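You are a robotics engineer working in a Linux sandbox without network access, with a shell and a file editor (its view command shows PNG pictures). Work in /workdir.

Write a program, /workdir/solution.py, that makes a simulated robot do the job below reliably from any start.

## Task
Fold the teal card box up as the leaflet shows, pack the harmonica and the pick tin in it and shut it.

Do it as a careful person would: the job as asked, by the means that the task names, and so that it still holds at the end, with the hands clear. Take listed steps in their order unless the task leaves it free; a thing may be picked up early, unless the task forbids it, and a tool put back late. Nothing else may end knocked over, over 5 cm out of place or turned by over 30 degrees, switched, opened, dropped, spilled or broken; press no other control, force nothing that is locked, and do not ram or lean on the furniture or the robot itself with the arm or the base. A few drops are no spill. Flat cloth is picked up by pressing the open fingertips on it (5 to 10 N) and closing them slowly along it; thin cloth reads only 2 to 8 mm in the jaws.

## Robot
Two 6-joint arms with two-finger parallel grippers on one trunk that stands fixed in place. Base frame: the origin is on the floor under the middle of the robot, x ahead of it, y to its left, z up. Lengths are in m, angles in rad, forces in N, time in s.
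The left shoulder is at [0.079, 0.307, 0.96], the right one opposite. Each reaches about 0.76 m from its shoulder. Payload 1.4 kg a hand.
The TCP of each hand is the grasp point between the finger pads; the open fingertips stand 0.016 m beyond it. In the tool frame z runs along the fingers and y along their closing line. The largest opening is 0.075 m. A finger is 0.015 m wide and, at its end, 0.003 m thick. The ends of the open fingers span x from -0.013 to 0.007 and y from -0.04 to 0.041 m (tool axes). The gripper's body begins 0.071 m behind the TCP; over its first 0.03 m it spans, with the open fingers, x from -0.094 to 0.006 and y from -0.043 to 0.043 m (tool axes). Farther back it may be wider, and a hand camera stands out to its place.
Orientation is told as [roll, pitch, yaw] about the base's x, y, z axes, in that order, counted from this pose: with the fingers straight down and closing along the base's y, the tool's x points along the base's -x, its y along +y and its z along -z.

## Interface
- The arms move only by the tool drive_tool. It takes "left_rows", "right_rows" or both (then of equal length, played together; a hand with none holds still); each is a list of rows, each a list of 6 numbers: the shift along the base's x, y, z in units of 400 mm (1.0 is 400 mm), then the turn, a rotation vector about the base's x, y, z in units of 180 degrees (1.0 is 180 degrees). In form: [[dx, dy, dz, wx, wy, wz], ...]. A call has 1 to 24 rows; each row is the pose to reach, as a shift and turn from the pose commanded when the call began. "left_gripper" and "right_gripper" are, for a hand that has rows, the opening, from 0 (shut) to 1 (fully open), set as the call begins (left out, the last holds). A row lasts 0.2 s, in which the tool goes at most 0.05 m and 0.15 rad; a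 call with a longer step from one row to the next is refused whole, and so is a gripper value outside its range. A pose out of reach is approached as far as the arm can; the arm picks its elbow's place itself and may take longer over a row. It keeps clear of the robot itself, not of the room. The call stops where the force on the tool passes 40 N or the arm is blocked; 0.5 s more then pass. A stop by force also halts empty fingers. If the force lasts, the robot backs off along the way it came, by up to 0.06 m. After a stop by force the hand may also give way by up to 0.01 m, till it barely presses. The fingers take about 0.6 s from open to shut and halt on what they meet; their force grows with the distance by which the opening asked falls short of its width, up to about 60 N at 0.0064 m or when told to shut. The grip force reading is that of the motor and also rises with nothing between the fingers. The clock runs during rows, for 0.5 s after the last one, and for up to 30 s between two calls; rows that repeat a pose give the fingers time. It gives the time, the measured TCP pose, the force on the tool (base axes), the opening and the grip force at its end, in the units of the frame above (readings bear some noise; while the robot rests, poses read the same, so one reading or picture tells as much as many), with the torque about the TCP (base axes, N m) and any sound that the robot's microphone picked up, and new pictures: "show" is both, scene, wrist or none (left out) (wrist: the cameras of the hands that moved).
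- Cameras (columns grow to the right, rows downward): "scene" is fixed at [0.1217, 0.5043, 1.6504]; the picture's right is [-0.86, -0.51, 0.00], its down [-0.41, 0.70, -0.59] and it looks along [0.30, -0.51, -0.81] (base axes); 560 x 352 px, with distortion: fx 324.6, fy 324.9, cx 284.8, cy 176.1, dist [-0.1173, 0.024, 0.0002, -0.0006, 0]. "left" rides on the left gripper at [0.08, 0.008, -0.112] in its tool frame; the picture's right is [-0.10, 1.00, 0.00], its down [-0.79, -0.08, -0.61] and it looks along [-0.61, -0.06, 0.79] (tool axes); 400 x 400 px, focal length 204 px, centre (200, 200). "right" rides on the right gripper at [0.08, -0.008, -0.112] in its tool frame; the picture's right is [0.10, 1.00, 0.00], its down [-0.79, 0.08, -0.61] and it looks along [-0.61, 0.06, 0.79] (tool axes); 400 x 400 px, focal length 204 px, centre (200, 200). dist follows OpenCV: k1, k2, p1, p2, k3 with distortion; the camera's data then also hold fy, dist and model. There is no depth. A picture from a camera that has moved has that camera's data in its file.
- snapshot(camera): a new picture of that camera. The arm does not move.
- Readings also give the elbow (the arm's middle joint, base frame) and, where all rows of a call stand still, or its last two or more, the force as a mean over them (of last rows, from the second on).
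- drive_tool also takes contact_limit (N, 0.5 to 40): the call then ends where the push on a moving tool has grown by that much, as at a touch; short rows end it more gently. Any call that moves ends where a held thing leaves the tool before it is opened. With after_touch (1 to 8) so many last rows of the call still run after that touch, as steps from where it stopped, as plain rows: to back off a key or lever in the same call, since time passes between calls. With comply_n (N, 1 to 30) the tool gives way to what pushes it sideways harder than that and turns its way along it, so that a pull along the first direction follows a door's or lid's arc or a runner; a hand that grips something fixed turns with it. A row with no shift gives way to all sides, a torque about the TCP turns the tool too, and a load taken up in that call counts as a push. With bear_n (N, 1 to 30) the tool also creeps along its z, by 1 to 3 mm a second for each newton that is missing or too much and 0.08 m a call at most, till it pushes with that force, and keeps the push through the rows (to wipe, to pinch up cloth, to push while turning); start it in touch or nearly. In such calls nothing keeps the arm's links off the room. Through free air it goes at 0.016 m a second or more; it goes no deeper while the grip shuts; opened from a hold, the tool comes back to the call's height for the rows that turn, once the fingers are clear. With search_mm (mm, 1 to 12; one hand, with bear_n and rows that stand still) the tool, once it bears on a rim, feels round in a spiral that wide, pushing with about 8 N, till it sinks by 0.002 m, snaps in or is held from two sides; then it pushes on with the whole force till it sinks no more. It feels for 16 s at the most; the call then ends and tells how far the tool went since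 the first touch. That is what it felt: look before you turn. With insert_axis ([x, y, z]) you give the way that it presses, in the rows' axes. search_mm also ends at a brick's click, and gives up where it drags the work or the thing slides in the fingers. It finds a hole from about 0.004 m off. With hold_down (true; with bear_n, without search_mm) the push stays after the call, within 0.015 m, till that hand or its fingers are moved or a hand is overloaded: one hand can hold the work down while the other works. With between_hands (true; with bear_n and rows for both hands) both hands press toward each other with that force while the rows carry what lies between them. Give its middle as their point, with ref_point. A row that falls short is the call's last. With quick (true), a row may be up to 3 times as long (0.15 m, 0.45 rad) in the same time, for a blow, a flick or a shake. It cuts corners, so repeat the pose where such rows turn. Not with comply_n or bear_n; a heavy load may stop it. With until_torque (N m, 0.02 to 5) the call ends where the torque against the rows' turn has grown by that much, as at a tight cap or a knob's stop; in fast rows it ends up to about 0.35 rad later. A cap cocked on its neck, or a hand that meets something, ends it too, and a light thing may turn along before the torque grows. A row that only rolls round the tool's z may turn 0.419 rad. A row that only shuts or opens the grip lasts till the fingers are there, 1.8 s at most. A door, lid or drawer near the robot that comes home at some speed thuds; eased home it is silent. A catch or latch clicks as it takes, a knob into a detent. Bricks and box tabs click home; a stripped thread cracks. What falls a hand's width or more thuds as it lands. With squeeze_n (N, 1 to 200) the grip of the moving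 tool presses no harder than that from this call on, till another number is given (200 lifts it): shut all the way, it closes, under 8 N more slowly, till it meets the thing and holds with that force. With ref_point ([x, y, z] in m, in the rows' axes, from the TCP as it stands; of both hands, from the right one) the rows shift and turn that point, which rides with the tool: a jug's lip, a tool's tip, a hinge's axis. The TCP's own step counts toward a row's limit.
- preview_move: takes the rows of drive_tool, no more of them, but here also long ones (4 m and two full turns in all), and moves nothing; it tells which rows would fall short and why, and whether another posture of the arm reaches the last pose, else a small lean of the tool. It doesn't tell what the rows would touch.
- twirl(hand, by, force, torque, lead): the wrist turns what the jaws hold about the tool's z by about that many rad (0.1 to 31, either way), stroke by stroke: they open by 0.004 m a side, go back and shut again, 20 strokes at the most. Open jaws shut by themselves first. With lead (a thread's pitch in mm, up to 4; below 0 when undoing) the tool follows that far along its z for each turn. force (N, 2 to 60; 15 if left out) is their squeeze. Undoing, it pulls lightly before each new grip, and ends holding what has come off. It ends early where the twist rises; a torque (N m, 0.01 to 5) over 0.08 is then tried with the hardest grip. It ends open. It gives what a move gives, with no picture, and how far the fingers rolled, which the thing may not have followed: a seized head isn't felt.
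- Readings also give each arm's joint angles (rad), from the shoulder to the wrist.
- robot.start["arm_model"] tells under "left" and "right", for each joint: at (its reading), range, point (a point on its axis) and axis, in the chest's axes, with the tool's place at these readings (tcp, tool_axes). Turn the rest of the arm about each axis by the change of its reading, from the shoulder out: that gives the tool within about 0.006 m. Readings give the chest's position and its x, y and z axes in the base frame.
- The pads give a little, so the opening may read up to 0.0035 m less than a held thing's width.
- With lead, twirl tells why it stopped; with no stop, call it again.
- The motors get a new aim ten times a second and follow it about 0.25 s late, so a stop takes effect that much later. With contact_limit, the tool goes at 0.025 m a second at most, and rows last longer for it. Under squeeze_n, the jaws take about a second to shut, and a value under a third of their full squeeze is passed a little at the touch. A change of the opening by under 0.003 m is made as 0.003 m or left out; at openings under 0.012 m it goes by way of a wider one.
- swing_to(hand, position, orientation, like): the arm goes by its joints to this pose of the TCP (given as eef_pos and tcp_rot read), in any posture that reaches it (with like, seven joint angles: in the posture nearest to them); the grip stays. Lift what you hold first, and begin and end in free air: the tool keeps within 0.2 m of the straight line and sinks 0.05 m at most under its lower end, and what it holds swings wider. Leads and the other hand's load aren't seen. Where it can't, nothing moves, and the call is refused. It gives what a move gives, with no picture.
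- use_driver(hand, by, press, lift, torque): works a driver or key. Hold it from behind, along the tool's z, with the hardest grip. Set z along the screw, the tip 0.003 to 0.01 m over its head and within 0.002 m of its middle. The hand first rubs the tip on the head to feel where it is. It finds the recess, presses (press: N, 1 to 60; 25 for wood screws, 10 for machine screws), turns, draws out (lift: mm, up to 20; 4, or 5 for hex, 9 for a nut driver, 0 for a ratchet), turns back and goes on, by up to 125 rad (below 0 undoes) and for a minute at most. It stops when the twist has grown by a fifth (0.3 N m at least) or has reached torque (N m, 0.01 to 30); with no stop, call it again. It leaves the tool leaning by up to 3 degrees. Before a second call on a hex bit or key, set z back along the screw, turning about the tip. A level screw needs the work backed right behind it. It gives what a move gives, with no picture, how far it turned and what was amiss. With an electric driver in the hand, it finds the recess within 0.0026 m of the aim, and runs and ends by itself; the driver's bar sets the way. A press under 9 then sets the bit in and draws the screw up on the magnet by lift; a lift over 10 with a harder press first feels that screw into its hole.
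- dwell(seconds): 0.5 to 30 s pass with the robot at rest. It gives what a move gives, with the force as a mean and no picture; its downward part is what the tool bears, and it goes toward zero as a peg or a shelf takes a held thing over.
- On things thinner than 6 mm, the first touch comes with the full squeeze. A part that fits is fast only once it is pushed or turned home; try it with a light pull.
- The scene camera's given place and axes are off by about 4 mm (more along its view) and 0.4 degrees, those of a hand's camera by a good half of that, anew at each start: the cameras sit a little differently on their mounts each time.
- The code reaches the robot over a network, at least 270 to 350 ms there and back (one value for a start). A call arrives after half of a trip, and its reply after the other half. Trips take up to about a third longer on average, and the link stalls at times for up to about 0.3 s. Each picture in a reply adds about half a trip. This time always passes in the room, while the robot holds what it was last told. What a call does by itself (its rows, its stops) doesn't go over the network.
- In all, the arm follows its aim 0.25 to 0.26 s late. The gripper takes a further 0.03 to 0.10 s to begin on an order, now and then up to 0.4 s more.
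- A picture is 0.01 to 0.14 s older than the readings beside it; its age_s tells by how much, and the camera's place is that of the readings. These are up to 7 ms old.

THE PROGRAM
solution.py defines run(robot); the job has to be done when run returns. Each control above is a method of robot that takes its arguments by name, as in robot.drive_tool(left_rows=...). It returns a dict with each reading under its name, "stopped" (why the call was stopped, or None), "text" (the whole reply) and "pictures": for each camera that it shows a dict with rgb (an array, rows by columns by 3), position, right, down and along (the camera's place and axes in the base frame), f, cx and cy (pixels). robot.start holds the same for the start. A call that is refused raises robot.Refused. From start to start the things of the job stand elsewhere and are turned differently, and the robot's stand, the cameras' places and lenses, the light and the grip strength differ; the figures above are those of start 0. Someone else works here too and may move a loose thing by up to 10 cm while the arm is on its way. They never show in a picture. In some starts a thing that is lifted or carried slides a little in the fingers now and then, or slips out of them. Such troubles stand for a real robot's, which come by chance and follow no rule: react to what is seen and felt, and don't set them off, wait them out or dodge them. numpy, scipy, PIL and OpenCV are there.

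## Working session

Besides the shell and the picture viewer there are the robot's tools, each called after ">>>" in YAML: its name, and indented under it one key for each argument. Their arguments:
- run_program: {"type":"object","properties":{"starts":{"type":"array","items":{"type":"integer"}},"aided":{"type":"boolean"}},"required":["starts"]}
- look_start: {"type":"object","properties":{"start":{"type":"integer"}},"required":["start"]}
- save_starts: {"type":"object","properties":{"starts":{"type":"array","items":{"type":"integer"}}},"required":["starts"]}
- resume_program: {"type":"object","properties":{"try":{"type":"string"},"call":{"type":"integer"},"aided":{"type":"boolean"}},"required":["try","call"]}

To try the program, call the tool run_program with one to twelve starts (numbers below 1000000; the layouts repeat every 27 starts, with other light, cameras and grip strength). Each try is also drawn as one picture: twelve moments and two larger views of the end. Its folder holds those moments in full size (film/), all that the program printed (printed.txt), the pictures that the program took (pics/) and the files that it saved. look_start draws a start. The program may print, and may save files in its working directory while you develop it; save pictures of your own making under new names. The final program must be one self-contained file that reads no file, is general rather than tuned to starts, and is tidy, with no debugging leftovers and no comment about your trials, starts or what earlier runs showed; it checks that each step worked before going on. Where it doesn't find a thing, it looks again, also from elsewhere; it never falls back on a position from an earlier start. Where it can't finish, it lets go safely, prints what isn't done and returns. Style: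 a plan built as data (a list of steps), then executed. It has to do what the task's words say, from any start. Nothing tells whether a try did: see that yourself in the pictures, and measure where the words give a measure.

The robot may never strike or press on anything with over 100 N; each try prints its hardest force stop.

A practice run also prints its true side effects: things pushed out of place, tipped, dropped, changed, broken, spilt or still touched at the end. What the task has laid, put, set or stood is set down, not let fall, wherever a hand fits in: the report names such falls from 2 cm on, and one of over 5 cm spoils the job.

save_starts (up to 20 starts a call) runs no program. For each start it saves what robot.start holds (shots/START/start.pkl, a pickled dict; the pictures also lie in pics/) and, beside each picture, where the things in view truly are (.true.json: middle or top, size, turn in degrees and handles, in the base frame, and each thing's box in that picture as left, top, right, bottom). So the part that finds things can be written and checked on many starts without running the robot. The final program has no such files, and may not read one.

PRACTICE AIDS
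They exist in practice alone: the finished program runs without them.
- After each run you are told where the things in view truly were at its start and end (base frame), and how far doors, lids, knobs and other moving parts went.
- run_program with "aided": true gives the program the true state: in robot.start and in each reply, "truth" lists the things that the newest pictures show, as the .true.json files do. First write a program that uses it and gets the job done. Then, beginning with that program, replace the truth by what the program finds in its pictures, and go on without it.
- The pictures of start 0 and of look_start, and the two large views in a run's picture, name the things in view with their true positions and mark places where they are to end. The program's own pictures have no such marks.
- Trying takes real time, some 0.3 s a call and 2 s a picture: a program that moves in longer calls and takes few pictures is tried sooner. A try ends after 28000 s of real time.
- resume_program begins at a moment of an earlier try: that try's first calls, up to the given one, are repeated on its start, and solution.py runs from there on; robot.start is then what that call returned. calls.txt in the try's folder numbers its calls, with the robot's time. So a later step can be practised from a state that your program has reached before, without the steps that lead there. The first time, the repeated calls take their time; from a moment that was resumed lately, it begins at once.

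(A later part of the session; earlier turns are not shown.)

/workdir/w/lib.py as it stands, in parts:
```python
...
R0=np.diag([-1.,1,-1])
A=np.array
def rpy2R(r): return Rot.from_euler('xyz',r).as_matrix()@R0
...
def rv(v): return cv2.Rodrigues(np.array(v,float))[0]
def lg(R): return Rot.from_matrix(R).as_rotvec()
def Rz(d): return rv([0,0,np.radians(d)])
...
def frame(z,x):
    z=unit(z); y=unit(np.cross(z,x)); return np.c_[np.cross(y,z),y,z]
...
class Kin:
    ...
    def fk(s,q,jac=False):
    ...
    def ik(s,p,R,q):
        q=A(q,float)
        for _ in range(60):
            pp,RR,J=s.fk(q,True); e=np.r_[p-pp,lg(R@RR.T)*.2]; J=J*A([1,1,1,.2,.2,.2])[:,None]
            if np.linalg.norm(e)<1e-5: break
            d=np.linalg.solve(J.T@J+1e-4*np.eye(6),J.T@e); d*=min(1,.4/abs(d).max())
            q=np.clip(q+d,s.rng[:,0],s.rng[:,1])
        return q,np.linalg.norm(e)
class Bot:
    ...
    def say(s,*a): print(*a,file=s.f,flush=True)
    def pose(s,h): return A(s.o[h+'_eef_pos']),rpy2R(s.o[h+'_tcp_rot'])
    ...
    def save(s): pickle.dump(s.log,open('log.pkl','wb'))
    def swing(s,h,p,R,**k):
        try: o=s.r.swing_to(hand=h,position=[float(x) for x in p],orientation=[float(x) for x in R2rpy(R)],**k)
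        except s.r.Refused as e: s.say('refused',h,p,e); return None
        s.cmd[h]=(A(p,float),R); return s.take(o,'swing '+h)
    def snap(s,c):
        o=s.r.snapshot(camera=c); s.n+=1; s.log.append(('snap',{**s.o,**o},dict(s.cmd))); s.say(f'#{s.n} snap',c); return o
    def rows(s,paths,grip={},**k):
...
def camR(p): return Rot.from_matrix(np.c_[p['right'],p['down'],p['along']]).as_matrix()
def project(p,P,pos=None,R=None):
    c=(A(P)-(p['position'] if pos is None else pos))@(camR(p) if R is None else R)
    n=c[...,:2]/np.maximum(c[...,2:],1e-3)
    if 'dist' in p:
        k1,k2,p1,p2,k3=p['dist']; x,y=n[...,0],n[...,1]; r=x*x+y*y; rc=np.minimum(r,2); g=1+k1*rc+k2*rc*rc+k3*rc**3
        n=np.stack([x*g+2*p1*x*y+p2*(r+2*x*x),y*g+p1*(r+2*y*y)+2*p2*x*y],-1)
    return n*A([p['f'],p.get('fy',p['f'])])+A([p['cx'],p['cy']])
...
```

```bash
cd /workdir; cat > w/vis.py <<'E'
from scipy.ndimage import map_coordinates
TABLE=.75; THICK=.0016
def mirror(poly): return [(-x,y) for x,y in poly[::-1]]
def both(half): return half+mirror(half)
SIDE=[(86.5,-53.3),(134,-53.3),(134,53.3),(86.5,53.3)]
FEAR=[(89,-53.3),(89,-111.6),(122.3,-111.6),(132.2,-92),(132.2,-53.3)]
BEAR=[(89,53.3),(131.8,53.3),(131.8,87.4),(122.1,106.5),(89,106.5)]
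WING=[(82,108),(90,110),(99.5,117.9),(109.4,130.7),(120.8,151.8),(120.8,184.2),(82,200.2)]
# name: parent, point on the crease, axis, outline in the flat blank (mm)
PANELS={'base':(None,(0,0),(1,0),both([(86.5,-56.5),(86.5,56.7)])),
 'rs':('base',(86.5,0),(0,-1),SIDE),'ls':('base',(-86.5,0),(0,1),mirror(SIDE)),
 'rfe':('rs',(110,-53.3),(-1,0),FEAR),'lfe':('ls',(-110,-53.3),(-1,0),mirror(FEAR)),
 'rbe':('rs',(110,53.3),(1,0),BEAR),'lbe':('ls',(-110,53.3),(1,0),mirror(BEAR)),
 'fw':('base',(0,-56.5),(-1,0),both([(87,-103.8),(87,-56.5)])),
 'wt':('fw',(0,-103.8),(-1,0),both([(84.5,-110.5),(84.5,-103.8)])),
 'iw':('wt',(0,-110.5),(-1,0),both([(81.5,-155.5),(84.4,-110.5)])),
 'bw':('base',(0,56.7),(1,0),both([(87,56.7),(87,103.6)])),
 'l':('bw',(0,103.6),(1,0),both([(83,103.6),(83,206.8)])),
 'lf':('l',(0,206.8),(1,0),both([(77.3,206.8),(65.6,245.2)])),
 'rlw':('l',(82,155),(0,-1),WING),'llw':('l',(-82,155),(0,1),mirror(WING))}
NAMES=list(PANELS); IDX={n:i for i,n in enumerate(NAMES)}
def _samples():
    pts,out,own=[],[],[]; planes=[]
    for i,n in enumerate(NAMES):
        poly=A(PANELS[n][3],float)*1e-3; hs=[]
        for a,b in zip(poly,np.roll(poly,-1,0)):
            L=np.linalg.norm(b-a); nr=A([b[1]-a[1],a[0]-b[0]])/L; hs.append([*nr,nr@a])
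            k=max(1,int(L/.004))
            for t in (np.arange(k)+1)/(k+1):
                q=a+(b-a)*t
                if n=='iw' and nr[1]<-.99: q=A([q[0],-.1574 if .032<abs(q[0])<.064 else -.1544])
                pts.append([*q,0]); out.append([*nr,0]); own.append(i)
        planes.append(A(hs))
    return A(pts),A(out),A(own),planes
EDGE,OUT,OWN,HALF=_samples()
def frames(v):
    """v: x,y,z,rx,ry,yaw, then the crease angles -> each panel's rotation and shift."""
    R=np.zeros((len(NAMES),3,3)); t=np.zeros((len(NAMES),3))
    R[0]=rv([0,0,v[5]])@rv([v[3],v[4],0]); t[0]=v[:3]
    for i,n in enumerate(NAMES[1:],1):
        par,c,ax,_=PANELS[n]; k=IDX[par]; c=A([c[0],c[1],0])*1e-3; r=rv([ax[0]*v[5+i],ax[1]*v[5+i],0])
        R[i]=R[k]@r; t[i]=t[k]+R[k]@(c-r@c)
    return R,t
def boxvec(x,y,yaw,**ang):
    v=np.zeros(5+len(NAMES)); v[:6]=x,y,TABLE+THICK/2,0,0,np.radians(yaw)
    for n,a in ang.items(): v[5+IDX[n]]=np.radians(a)
    return v
def cast(R,t,o,d):
    """Distances along rays d from o to each panel (inf where missed)."""
    D=np.full((len(d),len(NAMES)),np.inf)
    for i in range(len(NAMES)):
        oo=(o-t[i])@R[i]; dd=d@R[i]; s=-oo[2]/np.where(abs(dd[:,2])<1e-9,1e-9,dd[:,2])
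        q=oo[:2]+dd[:,:2]*s[:,None]
        hit=(s>0)&(q@HALF[i][:,:2].T<HALF[i][:,2]+3e-4).all(1); D[hit,i]=s[hit]
    return D
def teal(rgb):
    f=rgb.astype('f4'); return ((f[...,1]+f[...,2])/2-f[...,0])/(f.sum(-1)/3+20)
def cuboid(x,y,z): return A([(a,b,c) for a in x for b in y for c in z],float)*1e-3
def hand_hulls(w):
    w=w*500; H=[]
    for m in (1,-1):
        tip=cuboid((-10,6),(m*w,m*(w+3)),(16,)); mid=cuboid((-24,6),(m*w,m*(w+9)),(-15,)); hi=cuboid((-45,6),(m*w,m*(w+19)),(-48,)); top=cuboid((-85,6),(m*w,m*(w+21)),(-71,))
        H+=[np.r_[tip,mid],np.r_[mid,hi],np.r_[hi,top],cuboid((-85,6),(0,m*(w+21)),(-71,-80))]
    H+=[cuboid((-90,4),(-45,45),(-76,-105)),cuboid((-75,-12),(-31,31),(-105,-250))]
    return H
CAMERA=[cuboid((68,92),(-20,20),(-124,-100)),np.r_[cuboid((70,78),(-12,12),(-118,-110)),cuboid((-14,-12),(-5,5),(-140,-130))]]
def fill_hull(mask,p,P,pos,R):
    c=(P-pos)@R; near=.01
    if (c[:,2]<near).all(): return
    if (c[:,2]<near).any():
        a,b=c[c[:,2]>=near],c[c[:,2]<near]
        s=(a[:,None,2:]-near)/(a[:,None,2:]-b[None,:,2:]); c=np.r_[a,(a[:,None]+(b[None]-a[:,None])*s).reshape(-1,3)]
    uv=np.clip(project(p,c,np.zeros(3),np.eye(3)),-8000,8000)
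    cv2.fillConvexPoly(mask,cv2.convexHull(np.round(uv).astype(np.int32)),1)
def sample(img,uv): return map_coordinates(img,[uv[...,1]-.5,uv[...,0]-.5],order=1,cval=np.nan)
class View:
    def __init__(s,name,pic,o):
        s.name=name; s.pic=pic; s.o=o; s.pos=A(pic['position'],float); s.R=camR(pic)
        s.teal=cv2.GaussianBlur(teal(pic['rgb']),(0,0),.6)
        s.lum=cv2.GaussianBlur(np.log(pic['rgb'][...,1:].astype('f4').mean(-1)+8),(0,0),.6)
        s.mask=np.zeros(s.teal.shape,'u1')
        for h in ('left','right'):
            p,R=A(o[h+'_eef_pos']),rpy2R(o[h+'_tcp_rot']); m=np.zeros_like(s.mask)
            for H in hand_hulls(o[h+'_width'])+(CAMERA if h!=name else []): fill_hull(m,pic,H@R.T+p,s.pos,s.R)
            if h!=name:
                for a,b,r in ((p+R@[-.044,0,-.24],A(o[h+'_elbow']),.045),(A(o[h+'_elbow']),A([.07,.3 if h=='left' else -.3,.93]),.05)):
                    fill_hull(m,pic,np.r_[a+cuboid(*[(-r*1e3,r*1e3)]*3),b+cuboid(*[(-r*1e3,r*1e3)]*3)],s.pos,s.R)
            k=9 if h==name else 5 if name=='scene' else 19
            s.mask|=cv2.dilate(m,np.ones((k,k),'u1'))
        s.mask=s.mask.astype('f4')
    def proj(s,P,cam=None): return project(s.pic,P,*(cam or (s.pos,s.R)))
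def outline(v,view,cam):
    """The visible edge samples: index, face offset, picture point, picture normal, and what lies behind (-1: no card)."""
    R,t=frames(v); pos,C=cam; Ro=R[OWN]
    P=np.einsum('nij,nj->ni',Ro,EDGE)+t[OWN]; N=np.einsum('nij,nj->ni',Ro,OUT); Z=Ro[:,:,2]
    d=P-pos; dist=np.linalg.norm(d,axis=1); d/=dist[:,None]; cs=(d*Z).sum(1)
    side=-np.sign(cs)*THICK/2; P=P+Z*side[:,None]
    uv=view.proj(P,cam); tg=view.proj(P+np.cross(Z,N)*1e-3,cam)-uv; n=np.c_[tg[:,1],-tg[:,0]]; ln=np.linalg.norm(n,axis=1)+1e-9; n/=ln[:,None]
    n*=np.sign(((view.proj(P+N*1e-3,cam)-uv)*n).sum(1))[:,None]
    h,w=view.teal.shape
    ok=(d@C[:,2]>.3)&(uv>3).all(1)&(uv<(w-3,h-3)).all(1)&(abs(cs)>.12)
    k=np.flatnonzero(ok); k=k[sample(view.mask,uv[k])==0]
    T=np.cross(Z[k],N[k]); e=np.cross(T,d[k]); e/=np.linalg.norm(e,axis=1)[:,None]+1e-9; e*=np.sign((e*N[k]).sum(1))[:,None]
    px=1/view.pic['f']
    D=cast(R,t,pos,d[k]-e*px); D[np.arange(len(k)),OWN[k]]=np.inf
    seen=D.min(1)>dist[k]-.0015
    D=np.minimum(cast(R,t,pos,d[k]+e*px*3),cast(R,t,pos,d[k]+e*px*1.5)); D[np.arange(len(k)),OWN[k]]=np.inf
    behind=np.where(np.isfinite(D.min(1)),D.argmin(1),-1); gap=D.min(1)-dist[k]
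    flat=(behind>=0)&(abs((R[behind][:,:,2]*Z[k]).sum(1))>.93)&(gap<.012)
    keep=seen&~flat&~((behind>=0)&(gap<-.012)); k=k[keep]
    return k,side[k],uv[k],n[keep*0==0][k] if False else n[k],behind[keep]
def match(view,uv,n,behind,reach,inner=True):
    """Offsets along the normals to the best edge in the picture, and weights."""
    s=np.arange(-reach-1,reach+1.01,.25); q=uv[:,None]+n[:,None]*s[:,None]
    bad=~(sample(view.mask,q)==0); sil=behind<0
    T=sample(view.teal,q); T[bad]=np.nan; L=sample(view.lum,q)
    g=np.where(sil[:,None],(T[:,:-8]-T[:,8:])/.3*(T[:,:-8]>.15),abs(L[:,:-8]-L[:,8:])/.25*(np.minimum(T[:,:-8],T[:,8:])>.08)*inner)
    g=np.nan_to_num(g); s=s[4:-4]
    k=(g*np.exp(-.5*(s/(1.2*reach))**2)).argmax(1); best=g[np.arange(len(k)),k]
    w=np.clip((best-.3)/.4,0,1)*(k>0)*(k<len(s)-1)*np.where(sil,1,.5)
    return s[k],w
def shift_search(view,uv,n,behind,reach):
    sil=behind<0; uv,n=uv[sil],n[sil]
    if len(uv)<20: return np.zeros(2)
    T=cv2.GaussianBlur(np.clip(view.teal/.35,0,1),(0,0),2); T[view.mask>0]=np.nan
    g=np.arange(-reach,reach+1,2.); S=np.stack(np.meshgrid(g,g),-1).reshape(-1,1,2)
    sc=np.nan_to_num(sample(T,uv[::2]+S-5*n[::2])-sample(T,uv[::2]+S+5*n[::2])).sum(1)
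    return S[(sc*(1-.1*(np.linalg.norm(S[:,0],axis=1)/reach)**2)).argmax(),0]
def fit(views,state,x,sigma,reaches,pre=0,inner=True,deps=None):
    """Robust edge fit. state(x,i) gives the box vector and view i's camera; sigma is x's prior spread about its start."""
    x=A(x,float); x0=x.copy(); sigma=A(sigma,float)
    for it,reach in enumerate(reaches):
        M=[]
        for i,view in enumerate(views):
            v,cam=state(x,i); k,side,uv,n,behind=outline(v,view,cam)
            sh=shift_search(view,uv,n,behind,pre) if pre and it==0 else np.zeros(2)
            s,w=match(view,uv+sh,n,behind,reach,inner); L=EDGE[k]+np.outer(side,[0,0,1])
            def res(x,i=i,view=view,k=k,L=L,n=n,to=uv+sh+n*s[:,None]):
                v,cam=state(x,i); R,t=frames(v)
                return ((view.proj(np.einsum('nij,nj->ni',R[OWN[k]],L)+t[OWN[k]],cam)-to)*n).sum(1)
            r=res(x); J=np.zeros((len(k),len(x)))
            for j in (range(len(x)) if deps is None else deps[i]):
                e=np.zeros(len(x)); e[j]=1e-5; J[:,j]=(res(x+e)-r)/1e-5
            M.append((r,J,w,k,behind))
        r,J,w=[np.concatenate([m[j] for m in M]) for j in range(3)]; dx=np.zeros(len(x)); ww=w
        for c in np.geomspace(reach+pre*(it==0),max(.6,reach/5),7):
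            ww=w/(1+((r+J@dx)/c)**2)/max(1.5,c)**2; H=J.T@(J*ww[:,None])+np.diag(sigma**-2)
            dx=-np.linalg.solve(H,J.T@(ww*r)+(x-x0)/sigma**2)
        x=x+dx
    good=[(m[2]>0)&(abs(m[0]+m[1]@dx)<1.3) for m in M]
    return x,H,[(m[3],g,m[4]) for m,g in zip(M,good)]
def nudge(view,d,cam=None):
    """The camera turned by d[3:] about the fingertips and shifted by d[:3]."""
    pos,R=cam or (view.pos,view.R); c=pos+R[:,2]*.14*(view.name!='scene'); r=rv(d[3:])
    return c+r@(pos-c)+d[:3],r@R
def draw(view,v,cam=None,sc=2,good=None):
    cam=cam or (view.pos,view.R); im=cv2.resize(view.pic['rgb'][...,::-1],None,fx=sc,fy=sc,interpolation=cv2.INTER_CUBIC)
    k,side,uv,n,behind=outline(v,view,cam); s,w=match(view,uv,n,behind,3)
    cv2.drawContours(im,[(c*sc).astype(np.int32) for c in cv2.findContours(view.mask.astype('u1'),cv2.RETR_LIST,cv2.CHAIN_APPROX_SIMPLE)[0]],-1,(255,0,0),1)
    for q,b,g in zip(uv,behind,(w>0)&(abs(s)<1.3)): cv2.circle(im,tuple(int(a) for a in q*sc),1,((0,255,255) if b<0 else (255,255,255)) if g else (0,0,255),-1)
    return im if view.name=='scene' else im[::-1,::-1].copy()
def mont(ims,cols,f='/workdir/w/m.png'):
    H=max(i.shape[0] for i in ims); W=max(i.shape[1] for i in ims)
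    ims=[cv2.copyMakeBorder(i,0,H-i.shape[0],0,W-i.shape[1],0) for i in ims]
    while len(ims)%cols: ims.append(ims[0]*0)
    cv2.imwrite(f,np.vstack([np.hstack(ims[i:i+cols]) for i in range(0,len(ims),cols)]))
E
sed -i 's/n\[keep\*0==0\]\[k\] if False else n\[k\]/n[k]/' w/vis.py
cat > w/c.py <<'E'
exec(open('w/lib.py').read());exec(open('w/vis.py').read())
out={}
for run,bx in (('011_start17',(.425,.057,-95)),('011_start3',(.485,-.059,-90))):
    L=pickle.load(open(f'runs/{run}/log.pkl','rb')); v=boxvec(*bx); ims=[]; D=[]
    for w,o,_ in L:
        if w!='snap': continue
        for c,p in o['pictures'].items():
            V=View(c,p,o); t0=time.time()
            x,H,g=fit([V],lambda x,i:(v,nudge(V,x)),np.zeros(6),[.01]*3+[.06]*3,(14,10,6,3,2),pre=36)
            if c!='scene': D.append((c,A(o[c+'_joint angles'])[[0,1,3,4,5,6]],V.pos,V.R,x,H,g[0][1].mean(),g[0][1].sum(),V))
            print(c[0],g[0][1].sum(),len(g[0][1]),np.round(x[:3]*1e3,1),np.round(np.degrees(x[3:]),1),end=' | ' if len(D)%3 else '\n')
            ims.append(draw(V,v,nudge(V,x),1))
    out[run]=(L[0][1],D); print(time.time()-t0)
mont(ims[::4][:11]+ims[-1:],4)
pickle.dump({k:(s,[d[:-1] for d in D]) for k,(s,D) in out.items()},open('w/cal.pkl','wb'))
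E
python3 w/c.py
```

```text
l 219 219 [ 2.6  0.9 -0.9] [-1.2  1.2 -0.2] | l 172 178 [-0.8  0.1 -4.3] [-1.8  1.   0.5] | l 249 266 [-2.1  6.3 -9.2] [-0.6  1.7  0.1]
l 232 232 [2.9 1.8 0.2] [-1.4  0.9 -0.2] | l 150 150 [ 0.5  3.1 -1.6] [-1.2  1.   0.5] | l 128 128 [-1.3  6.3 -3. ] [-0.6  1.1  0.9]
l 166 166 [-1.6  2.1 -3.7] [-0.7  1.4  0.2] | l 165 165 [-3.8  1.4 -2. ] [-1.4  1.2  0.3] | l 152 152 [-3.2  2.1 -3.8] [-0.5  1.2  0.1]
l 144 145 [-0.8  1.9 -1.5] [-0.7  1.  -0.2] | l 196 198 [ 2.9 -0.3  1. ] [-1.5  1.3  0.6] | l 216 221 [ 1.7  1.5 -1.6] [-1.6  1.   1. ]
l 226 230 [-4.5  5.  -7.9] [-0.9  1.7  0.5] | l 137 138 [-6.2  1.4 -4.6] [-0.5  0.9  1. ] | l 154 156 [-3.7  6.  -3.4] [-1.3  1.   1.1]
l 187 189 [-1.5  2.7  0.3] [-1.   1.2  0.1] | l 109 112 [-1.5  6.8 -3.5] [-0.1  1.5  0.6] | l 130 130 [-5.8  7.6 -7.8] [-0.9  1.3 -0.1]
l 172 172 [ 1.8 -0.1 -3.1] [-0.6  1.4 -0.1] | l 155 155 [ 1.5 -1.7 -0.9] [-0.8  1.4  0.3] | l 188 202 [-1.3  3.9 -6.6] [-1.4  1.7  0.6]
l 211 213 [ 5.8  1.  -1.3] [-1.3  0.6  0.7] | r 144 144 [ 1.6 -7.3 -6.5] [-0.4  4.9 -1.6] | r 147 148 [  9.  -16.2  -7.7] [-1.5  3.2 -2.4]
r 132 132 [  0.7 -10.3  -7.4] [-0.1  3.4 -2.4] | r 114 124 [  5.4 -17.5 -15.1] [-0.   3.5 -2.1] | r 149 168 [  4.7 -10.1  -2.8] [-0.4  3.4 -3.1]
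r 123 123 [  7.1 -16.   -6. ] [-2.   3.6 -2.9] | r 144 146 [ 2.5 -8.7 -7.3] [-0.6  4.7 -2. ] | r 156 162 [  1.9 -14.7  -8.4] [-0.3  3.1 -3. ]
r 132 148 [  4.1 -11.4 -15. ] [-0.7  4.2 -1.9] | r 276 279 [  4.1 -15.3  -9.6] [-0.7  3.8 -2.6] | r 161 162 [ 1.9 -8.6 -2.7] [-0.2  5.1 -2.1]
r 174 177 [  1.1 -11.4  -4.9] [-0.8  4.4 -3. ] | r 161 161 [  0.3 -12.5  -6. ] [-0.8  3.6 -2.9] | r 189 192 [  4.9 -14.   -6.1] [-1.2  4.5 -2.3]
r 199 200 [  1.6 -15.1  -9.8] [-0.1  3.2 -2.8] | r 222 222 [  4.9 -13.7  -8.5] [-0.5  4.2 -2.2] | r 158 158 [ 0.7 -9.8 -3.5] [-0.1  4.2 -2.7]
r 148 148 [ 1.3 -9.4 -5.8] [-0.3  3.1 -2.8] | r 128 128 [  7.  -16.1  -7.5] [-2.2  3.6 -3.2] | r 262 267 [  2.7 -12.4  -5.6] [-0.9  3.9 -2.7]
r 233 236 [  3.  -10.4  -2.3] [-0.5  4.6 -2.7] | r 163 163 [  1.7 -10.8  -6. ] [-0.2  4.  -2.7] | s 52 52 [ 0.6  0.5 -0.3] [0.7 0.  0.1] | 0.07346391677856445
l 220 220 [-0.1  0.2 -2.1] [0.3 1.3 0.7] | l 253 266 [-0.4  6.9 -7.1] [-0.2  0.9  0.9] | l 227 227 [ 0.6  1.2 -2.7] [0.4 1.5 0.8]
l 202 212 [-2.6  8.2 -7. ] [-0.4  1.   1.1] | l 149 149 [-4.   1.2 -4.4] [0.4 1.  1.1] | l 130 130 [ 1.8  7.4 -4.7] [0.6 1.  1.3]
l 168 168 [-3.4  4.1 -6.8] [-0.2  1.2  0.8] | l 144 145 [-3.9  2.8 -7.4] [0.7 0.9 1.6] | l 146 146 [-3.6  2.3 -4.4] [0.3 1.1 0.8]
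l 196 196 [-0.2  2.8 -2.2] [0.3 1.5 1. ] | l 198 199 [-1.2  6.  -4.2] [0.3 1.2 1. ] | l 112 115 [ 0.8  6.8 -3.7] [0.4 1.1 1.1]
l 125 125 [-3.5  7.9 -8.7] [-0.5  1.   0.9] | l 167 167 [-1.  -0.4 -4.5] [0.8 1.1 0.9] | l 141 141 [-2.1  2.6 -2.9] [0.7 1.3 1. ]
l 149 151 [ 2.   6.2 -5.7] [1.  1.3 0.8] | l 140 140 [-3.2  3.4 -5.2] [0.1 0.7 1.1] | l 104 110 [ -2.5   6.4 -10.9] [0.1 0.4 1.4]
l 126 126 [ 1.4  5.5 -4.6] [0.7 1.2 1. ] | l 143 144 [-2.9  2.5 -4.2] [0.5 1.3 0.8] | l 167 171 [-2.2  8.2 -6.6] [-0.5  0.8  1.2]
l 135 138 [-1.7  4.4 -8.6] [0.5 1.1 0.7] | r 210 215 [ 0.2  3.9 -3.4] [-0.5 -0.6 -0.1] | r 155 158 [ 4.   1.9 -4.2] [-1.  -0.3 -0.2]
r 168 168 [-2.1  2.3 -4.8] [-0.9 -0.7  0. ] | r 200 213 [ 7.2  2.1 -5.3] [-0.5 -0.9 -0.1] | r 155 157 [-1.5  2.3 -5. ] [-0.8 -1.1  0.2]
r 160 163 [ 4.2  2.  -1.6] [-1.  -0.4 -0.1] | r 183 185 [-3.7  0.1 -4.9] [-0.7 -1.4 -0.1] | r 210 210 [ 5.9  0.9 -1. ] [-0.3 -0.6 -0.3]
r 159 159 [ 4.4 -0.3 -4.2] [-1.1 -0.6 -0.4] | r 147 147 [ 5.  -2.  -5.7] [-0.9 -1.5  0.4] | r 260 271 [ 4.1  1.8 -3.2] [-0.6 -0.6 -0.2]
r 227 237 [ 4.   3.9 -3.1] [-1.1 -0.5  0.2] | r 162 162 [ 4.6 -1.3 -3. ] [-0.5 -0.8 -0.3] | r 230 230 [ 4.4  2.3 -2.6] [-0.2 -0.7 -0.1]
r 134 136 [ 1.6  5.6 -6.5] [-1.1 -1.2 -0.4] | r 124 124 [ 0.2  0.6 -2.2] [-1.8 -0.8  0.4] | r 138 138 [-3.6  7.7 -2.5] [-1.2 -0.6 -1. ]
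r 139 140 [ 4.9  3.  -4.6] [-0.6 -0.8 -0.2] | r 159 159 [ 0.3 -1.8 -2.7] [-1.1 -0.4 -0.2] | r 126 126 [-1.4  7.5 -4.7] [-1.4 -0.7 -0.2]
r 150 151 [ 7.3 -3.9 -4.1] [-0.5 -0.5 -0.2] | r 181 181 [ 5.3  2.2 -1.1] [-0.  -0.6 -0.1] | s 308 308 [ 4.3 -0.8 -1.2] [-0.5 -0.3  0.4] | 0.20069336891174316
```

View /workdir/w/m.png

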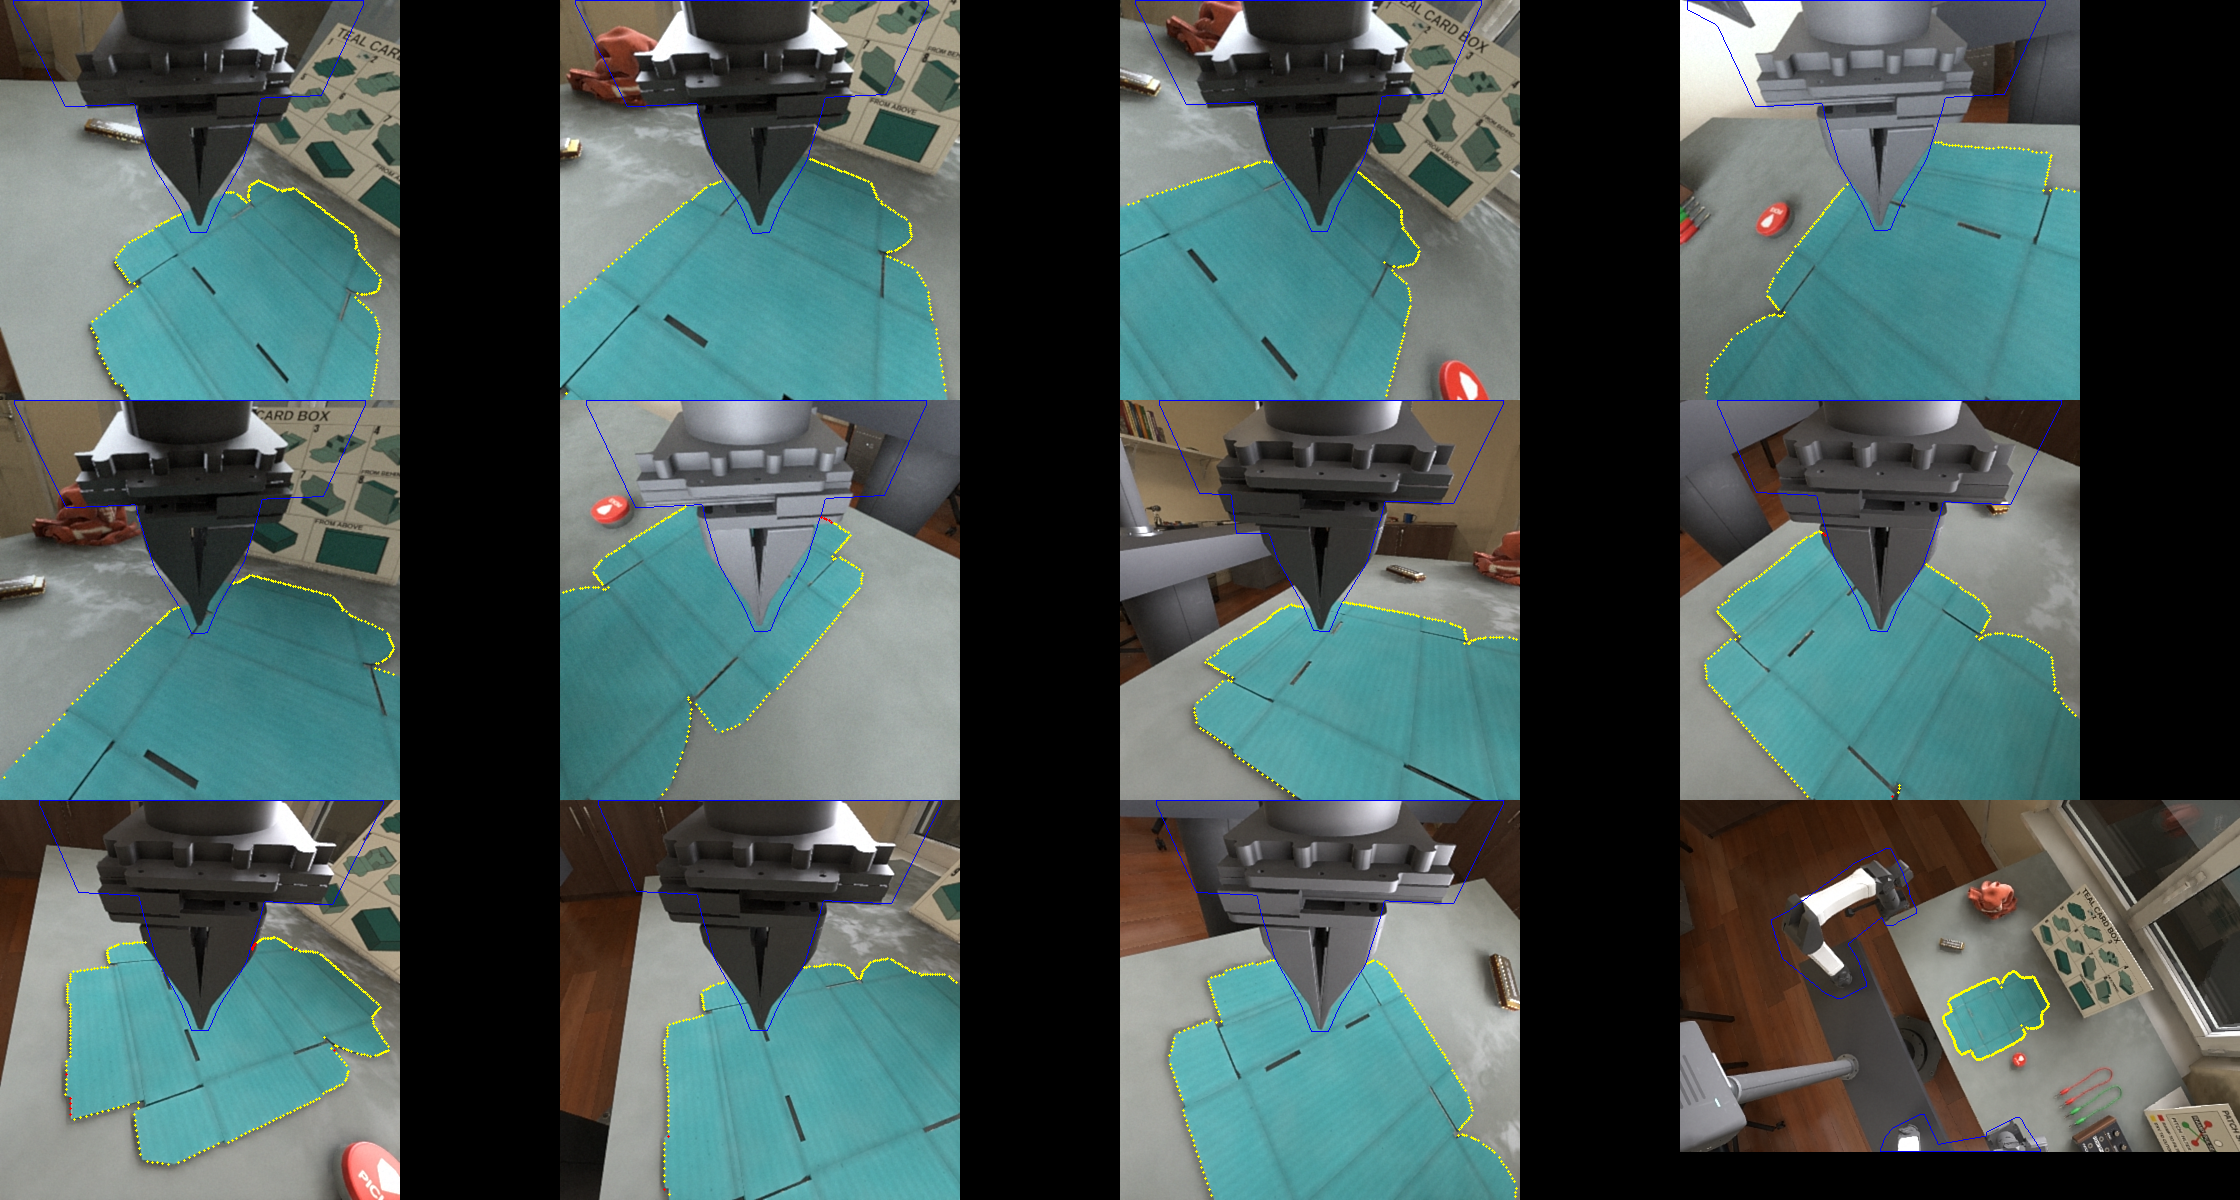

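```bash
cd /workdir; cat > w/c.py <<'E'
exec(open('w/lib.py').read());exec(open('w/vis.py').read())
np.set_printoptions(precision=2)
for run,(s,D) in pickle.load(open('w/cal.pkl','rb')).items():
  for h in ('left','right'):
    K=Kin(s['arm_model'][h],A(s['chest position'])); d=[a for a in D if a[0]==h]
    def grav(q):
        p,R,J=K.fk(q,True); # crude gravity torques: hand mass + forearm
        c=p+R@[-.04,0,-.15]; Jc=J[:3]+np.cross(J[3:].T,c-p).T
        return -Jc[2]*10
    for mode in (0,1,2):
        def err(x,a):
            _,q,pos,R,m,H,_,_=a; p,Q,J=K.fk(q,True); dq=x[:6].copy(); g=grav(q)
            if mode>=1: dq[1:5]+=x[12:16]*g[1:5]
            if mode>=2: dq[3:5]+=x[16:18]*np.tanh(g[3:5]/.1)
            c=pos+R[:,2]*.14; w=J[3:]@dq; t=J[:3]@dq+np.cross(w,c-p)
            return np.r_[t+Q@x[6:9]+np.cross(Q@x[9:12],c-pos),w+Q@x[9:12]]-m
        def res(x):
            o=[]
            for a in d:
                C=np.linalg.inv(a[5]*4)+np.diag([.001]*3+[.004]*3)**2; o.append(np.linalg.cholesky(np.linalg.inv(C)).T@err(x,a))
            return np.concatenate(o+[x[:6]/.05,x[6:9]/.003,x[9:12]/.005,x[12:]/.02])
        x=least_squares(res,np.zeros(18),loss='soft_l1').x; E=A([err(x,a) for a in d])
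        print(run,h,mode,'off',np.degrees(x[:6]),'mount',x[6:9]*1e3,np.degrees(x[9:12]),'flex',np.degrees(x[12:]),'\n     rms',E[:,:3].std(0)*1e3,np.degrees(E[:,3:].std(0)))
    print('   meas sd',np.median([np.sqrt(np.diag(np.linalg.inv(a[5]*9))) for a in d],0)*[1e3,1e3,1e3,57,57,57])
E
python3 w/c.py
```

```text
011_start17 left 0 off [-1.14  0.6   0.19 -0.12 -1.65 -0.53] mount [-0.51 -3.66 -0.97] [0.09 0.03 0.05] flex [0. 0. 0. 0. 0. 0.] 
     rms [2.08 1.42 1.01] [0.31 0.18 0.26]
011_start17 left 1 off [-1.12  0.55 -0.03 -0.1  -1.59 -0.51] mount [-0.4 -3.6 -0.4] [0.16 0.02 0.05] flex [-0.    0.06  0.88 -0.22  0.    0.  ] 
     rms [1.87 1.34 1.  ] [0.31 0.19 0.26]
011_start17 left 2 off [-1.11  0.57 -0.14 -0.09 -1.57 -0.5 ] mount [-0.4  -3.58 -0.47] [0.16 0.   0.05] flex [-0.    0.1   0.35 -0.    0.14 -0.08] 
     rms [1.86 1.33 1.02] [0.31 0.19 0.27]
   meas sd [0.26 0.26 0.2  0.09 0.06 0.04]
011_start17 right 0 off [-1.96  2.08 -2.48  3.59 -2.03  1.16] mount [ 1.69  0.38 -0.3 ] [-0.    0.16  0.  ] flex [0. 0. 0. 0. 0. 0.] 
     rms [2.45 2.08 0.98] [0.47 0.34 0.16]
011_start17 right 1 off [-1.95  1.84 -2.07  3.64 -2.01  1.15] mount [1.7  0.35 1.57] [-0.02  0.17  0.01] flex [ 0.01 -0.22  1.77  0.17  0.    0.  ] 
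     rms [2.18 1.87 0.94] [0.52 0.25 0.17]
011_start17 right 2 off [-1.95  1.74 -1.63  3.63 -2.    1.15] mount [1.73 0.34 1.83] [-0.02  0.19  0.01] flex [ 0.03 -0.4   1.48 -0.08  0.18  0.11] 
     rms [2.24 1.83 0.95] [0.5  0.26 0.16]
   meas sd [0.29 0.34 0.17 0.1  0.08 0.05]
011_start3 left 0 off [-0.46  0.83 -0.08  0.31 -0.41  0.64] mount [ 2.16 -2.26 -1.86] [-0.24 -0.14  0.03] flex [0. 0. 0. 0. 0. 0.] 
     rms [2.01 1.15 1.16] [0.36 0.23 0.23]
011_start3 left 1 off [-0.46  0.91 -0.49  0.3  -0.42  0.64] mount [ 2.2  -2.24 -1.48] [-0.22 -0.14  0.03] flex [-0.03  0.16  0.17  0.25  0.    0.  ] 
     rms [1.94 1.15 1.17] [0.36 0.24 0.23]
011_start3 left 2 off [-0.47  0.85 -0.45  0.25 -0.42  0.64] mount [ 2.24 -2.25 -1.35] [-0.22 -0.13  0.03] flex [-0.02  0.15  0.1   0.01  0.09  0.09] 
     rms [1.94 1.15 1.16] [0.36 0.24 0.23]
   meas sd [0.44 0.33 0.24 0.14 0.08 0.07]
011_start3 right 0 off [ 0.2   0.03  0.33 -0.76  1.12  0.21] mount [-3.75  0.81  2.67] [-0.22  0.11 -0.01] flex [0. 0. 0. 0. 0. 0.] 
     rms [1.95 1.47 1.04] [0.3  0.26 0.22]
011_start3 right 1 off [ 0.19 -0.76  0.43 -0.57  1.18  0.19] mount [-3.57  1.04  4.36] [-0.27  0.06 -0.01] flex [ 0.15 -0.11  1.24  0.67  0.    0.  ] 
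     rms [1.73 1.4  1.  ] [0.29 0.23 0.22]
011_start3 right 2 off [ 0.19 -0.86  0.63 -0.52  1.21  0.21] mount [-3.5   1.04  4.83] [-0.31  0.06 -0.01] flex [ 0.16 -0.2   0.34 -0.05  0.27  0.21] 
     rms [1.71 1.39 1.01] [0.28 0.24 0.21]
   meas sd [0.26 0.32 0.18 0.1  0.07 0.05]
```

```bash
cd /workdir; python3 - <<'E'
s=open('w/vis.py').read()
s=s.replace("""(-48,)); top=cuboid((-85,6),(m*w,m*(w+21)),(-71,))""","""(-48,)); top=cuboid((-85,6),(m*w,m*(w+23)),(-71,))""").replace("m*(w+19)","m*(w+21)").replace("H+=[cuboid((-90,4),(-45,45),(-76,-105))","H+=[cuboid((-90,6),(-41,41),(-71,-100))").replace("(0,m*(w+21))","(0,m*(w+23))")
open('w/vis.py','w').write(s)
E
cat > w/world.py <<'E'
HANDS=('left','right'); SGN={'left':-1,'right':1}; OTHER={'left':'right','right':'left'}
JOINTS=[0,1,3,4,5,6]; Q0=A([0,.3,1.6,1.2,1.57,0])
TIP=A([-.002,0,.016])
class Arm(Kin):
    def __init__(s,m,chest):
        super().__init__(m,chest); s.off=np.zeros(6); s.mount=np.zeros(3); s.q=Q0.copy(); s.cmd=None; s.aim=None
    def fix(s,q,off):
        p0,Q=s.fk(q); p1,R=s.fk(q+off); r=R@Q.T; return r,p1-r@p0
    def solve(s,p,R,q=None):
        for q0 in ([] if q is None else [q])+[Q0]:
            q,e=s.ik(p,R,q0)
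            if e<3e-4: break
        return q,e
def tool(h,lean=0,to=0,roll=0):
    """Orientation in the box frame. roll: about the vertical from camera-toward-robot; lean: degrees off vertical, the wrist toward azimuth `to` (0: -Y, 90: the hand's own side)."""
    m=SGN[h]; R=Rz(roll*m)@frame([0,0,-1],[0,-1,0]); d=Rz(to*m)@[0,-1,0]
    return rv(np.cross([0,0,1],d)*np.radians(lean))@R
class World(Bot):
    def __init__(s,robot):
        s.r=robot; s.o=robot.start; s.log=[]; s.f=open('log.txt','w'); s.n=0
    def begin(s):
        o=s.o; s.arm={h:Arm(o['arm_model'][h],A(o['chest position'])) for h in HANDS}
        s.cmd={h:s.pose(h) for h in HANDS}; s.aim=dict(s.cmd); s.box=None
    def dump(s,name):
        d={k:v for k,v in s.__dict__.items() if k not in('r','f','log','o','arm')}; d['arm']={h:a.__dict__ for h,a in s.arm.items()}
        pickle.dump(d,open(f'state_{s.n}.pkl','wb')); s.say(f'== {name} done at call {s.n}')
    def load(s,f):
        d=pickle.load(open(f,'rb')); arms=d.pop('arm'); s.__dict__.update(d); s.arm={}
        for h in arms: s.arm[h]=Arm.__new__(Arm); s.arm[h].__dict__.update(arms[h])
    def joints(s,h,o=None): return A((o or s.o)[h+'_joint angles'])[JOINTS]
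    def true(s,h):
        p,R=s.pose(h); r,t=s.arm[h].fix(s.joints(h),s.arm[h].off); return r@p+t,r@R
    def cam(s,view,off=None,mount=None):
        if view.name=='scene': return nudge(view,s.scene_fix)
        a=s.arm[view.name]; r,t=a.fix(s.joints(view.name,view.o),a.off if off is None else off)
        return r@(view.pos+rpy2R(view.o[view.name+'_tcp_rot'])@(a.mount if mount is None else mount))+t,r@view.R
    def view(s,c):
        o=s.snap(c); V=View(c,o['pictures'][c],s.o); V.truth=o.get('truth'); s.log[-1][1]['box']=s.box; return V
    def B(s,x,y,z): return A([*s.box[:2],TABLE])+rv([0,0,s.box[5]])@A([x,y,z])*1e-3
    def inbox(s,P): return (P-A([*s.box[:2],TABLE]))@rv([0,0,s.box[5]])*1e3
    def at(s,P,R,t=TIP):
        R=rv([0,0,s.box[5]])@R; return s.B(*P)-R@t,R
    def tip(s,h,t=TIP): p,R=s.true(h); return s.inbox(p+R@t)
    def toread(s,h,poses):
        a=s.arm[h]; q=s.joints(h)+a.off; out=[]
        for p,R in poses:
            q,e=a.solve(p,R,q)
            if e>3e-4 or ((q-a.off<a.rng[:,0]).any() or (q-a.off>a.rng[:,1]).any()): s.say('  !! reach',h,np.round(s.inbox(p)),f'{e*1e3:.1f}',np.round(q,2))
            r,t=a.fix(q,-a.off); out.append((r@p+t,r@R))
        return out
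    def take(s,o,what=''):
        s.o=o; s.n+=1; s.log.append((what,o,dict(s.cmd)))
        extra=[l for l in o['text'].split('\n') if not l.startswith(('left_','right_','chest','time:')) and 'joints allow' not in l]
        m=f"#{s.n} "
        for h in HANDS:
            if h in what:
                p,R=s.pose(h); Rb=rv([0,0,s.box[5]]); f=lambda v:','.join(f'{a:.0f}' for a in v)
                m+=f"{h[0]} {f(s.tip(h))} e {f((p-s.cmd[h][0])@Rb*1e3)} F {f(A(o[h+'_wrist_force'])@Rb)} w{o[h+'_width']*1e3:.1f} "
        s.say(m,*extra); return o
    def jump(s,h,pose):
        o=s.swing(h,*s.toread(h,[pose])[0])
        if o: s.aim[h]=pose
        return o
    def move(s,paths,grip={},step=.03,hold=0,t=TIP,**k):
        """paths: hand -> list of true TCP poses; the fingertips go straight between them."""
        n=max(map(len,paths.values())); out={h:[] for h in paths}; last=dict(s.aim)
        for i in range(n):
            seg={h:(last[h],v[min(i,len(v)-1)]) for h,v in paths.items()}
            m=max(max(1,int(np.ceil(max(np.linalg.norm(b[0]-a[0])/step,np.linalg.norm(lg(b[1]@a[1].T))/.13)))) for a,b in seg.values())
            for h,(a,b) in seg.items():
                w=lg(b[1]@a[1].T); pa,pb=a[0]+a[1]@t,b[0]+b[1]@t
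                for j in range(1,m+1): R=rv(w*j/m)@a[1]; out[h].append((pa+(pb-pa)*j/m-R@t,R))
                last[h]=b
        s.aim=last
        return s.rows({h:s.toread(h,v+[v[-1]]*hold) for h,v in out.items()},grip,**k)
    def path(s,h,pts,R=None,t=TIP,g=None,**k):
        P=[s.at(p,R,t) if R is not None else s.at(p[0],p[1],t) for p in pts]
        return s.move({h:P},{} if g is None else {h:g},**k)
    def grip(s,h,g,hold=3,**k): return s.move({h:[s.aim[h]]},{h:g},hold=hold,**k)
    def calibrate(s):
        views=[]; c=s.box[:2]
        for h in HANDS:
            m=SGN[h]; s.grip(h,0,0); s.jump(OTHER[h],(A([.3,.36*m,.95]),R0))
            for roll,lean,to,d in ((0,15,40,(-40,-20,110)),(60,25,70,(0,-50,90)),(-50,20,20,(-50,-10,90)),(110,25,60,(0,-50,80)),(30,30,90,(-40,-60,120)),(60,8,40,(-40,-70,80))):
                R=Rz(-90)@tool(h,lean,to,roll)
                if s.jump(h,(A([c[0]+d[0]*1e-3,c[1]+m*d[1]*1e-3,TABLE+d[2]*1e-3]),R)): views.append(s.view(h))
        s.jump('right',(A([.3,-.36,.95]),R0)); sc=s.view('scene')
        box=s.box.copy(); M=[]
        for V in views+[sc]:
            x,H,g=fit([V],lambda x,i:(box,nudge(V,x)),np.zeros(6),[.012]*3+[.06]*3,(14,10,6,3,2),pre=36)
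            if g[0][1].sum()>60 and g[0][1].mean()>.7:
                M.append((V,nudge(V,x),np.linalg.cholesky(np.linalg.inv(np.linalg.inv(H*4)+np.diag([.0015*(V.name!='scene')+1e-4]*3+[.005*(V.name!='scene')+1e-4]*3)**2)).T))
        def res(x):
            r=rv([0,0,x[2]]); out=[x/A([.02,.02,.05]+([.025]*6+[.0025]*3)*2+[.003]*3+[.005]*3)]
            for V,(pos,R),W in M:
                pos=r@(pos-box[:3])+box[:3]+[x[0],x[1],0]; R=r@R; k=3+9*HANDS.index(V.name) if V.name!='scene' else 21
                p2,R2=nudge(V,x[21:]) if V.name=='scene' else s.cam(V,x[k:k+6],x[k+6:k+9]); L=.14*(V.name!='scene')
                out.append(W@np.r_[p2+R2[:,2]*L-pos-R[:,2]*L,lg(R2@R.T)])
            return np.concatenate(out)
        x=least_squares(res,np.zeros(27),x_scale=.01,loss='soft_l1',f_scale=2).x
        s.box[[0,1,5]]+=x[:3]; s.scene_fix=x[21:]
        for h,k in zip(HANDS,(3,12)):
            a=s.arm[h]; a.off,a.mount=x[k:k+6],x[k+6:k+9]; s.say(h,np.round(np.degrees(a.off),2),np.round(a.mount*1e3,1))
            r,t=a.fix(s.joints(h),a.off); s.aim[h]=(r@s.cmd[h][0]+t,r@s.cmd[h][1])
        s.say('calibrated',len(M),s.box[:2],np.degrees(s.box[5]))
    def truth(s,cams=HANDS,use=True):
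        T={}
        for c in cams:
            V=s.view(c); T.update({t['name']:t for t in V.truth})
        d={''.join(w[0] for w in n.split()[3:]):t['now'] for n,t in T.items() if 'now' in t and 'teal' in n}
        b=T.get('teal card box')
        s.log[-1][1]['alltruth']=T
        s.say('   T',' '.join(f'{k}={v:.0f}' for k,v in d.items() if abs(v)>1),b and (b['centre'],b['yaw'],b['tilt']))
        if use:
            for k,v in d.items(): s.box[5+IDX[k]]=np.radians(v)
            if b: s.box[:2]=b['centre'][:2]; s.box[5]=np.radians(b['yaw'])
        return d
E
cat > w/mk.sh <<'E'
#!/bin/bash
cd /workdir; cat w/lib.py w/vis.py w/world.py w/exp.py > solution.py
E
chmod +x w/mk.sh
cat > w/exp.py <<'E'
def lift_side(w,h):
    m=SGN[h]; o=OTHER[h]; Rh=tool(o,25,80,0)
    w.path(o,[(-m*10,0,70)],Rh,g=0); w.path(o,[(-m*10,0,-35)],Rh,step=.012)
    R=tool(h,15,90,0); t=A([-.002,-m*.019,.016])
    w.path(h,[(m*148,0,50)],R,t,g=.5); w.path(h,[(m*146,0,-7)],R,t,step=.01)
    w.path(h,[(m*88,0,-4)],R,t,step=.006)
    w.path(h,[(m*(88-dx),0,z) for dx,z in ((0,10),(1,20),(3,28),(7,34),(13,38),(20,40))],R,t)
    w.truth([h])
    w.path(h,[(m*105,0,42),(m*125,0,50),(m*160,0,55)],R,t,g=.5)
    w.truth([h])
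    R=tool(h,40,90,0)
    w.path(h,[(m*160,0,30),(m*150,0,6)],R,g=0,step=.015)
    for x,z in ((115,8),(100,18),(85,28),(70,33),(55,33),(45,32)):
        w.path(h,[(m*x,0,z)],R,step=.01); w.truth([h])
    w.path(h,[(m*130,0,40)],R); w.truth([h])
def run(robot):
    w=World(robot); w.begin()
    b=[t for t in w.o['truth'] if t['name']=='teal card box'][0]; w.box=boxvec(*b['centre'][:2],b['yaw'])
    w.calibrate(); w.truth(['scene']); w.dump('cal')
    Rs={h:tool(h,25,50,0) for h in HANDS}
    for h in HANDS: w.jump(h,w.at((SGN[h]*75,0,50),Rs[h]))
    w.move({h:[w.at((SGN[h]*75,0,-12),Rs[h])] for h in HANDS},step=.012)
    w.box[[0,1,5]]=.385,0,-np.pi/2
    w.move({h:[w.at((SGN[h]*75,0,-12),Rs[h])] for h in HANDS},step=.012)
    w.move({h:[w.at((SGN[h]*80,0,70),Rs[h])] for h in HANDS})
    w.truth(); w.dump('drag')
    lift_side(w,'left'); w.dump('left')
    w.save()
E
w/mk.sh; python3 - <<'E'
exec(open('/workdir/solution.py').read())
L=pickle.load(open('/workdir/runs/011_start3/log.pkl','rb')); s=L[0][1]
for h in HANDS:
    K=Kin(s['arm_model'][h],A(s['chest position'])); print(h,np.abs([K.fk(A(o[h+'_joint angles'])[JOINTS])[0]-o[h+'_eef_pos'] for _,o,_ in L]).max(0), np.round(Rz(-90)@tool(h,25,90,0),2).tolist())
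E
```

```text
left [0.0005 0.0007 0.0009] [[-1.0, -0.0, 0.0], [-0.0, 0.91, -0.42], [-0.0, -0.42, -0.91]]
right [0.0005 0.0007 0.0006] [[-1.0, -0.0, 0.0], [-0.0, 0.91, 0.42], [-0.0, 0.42, -0.91]]
```

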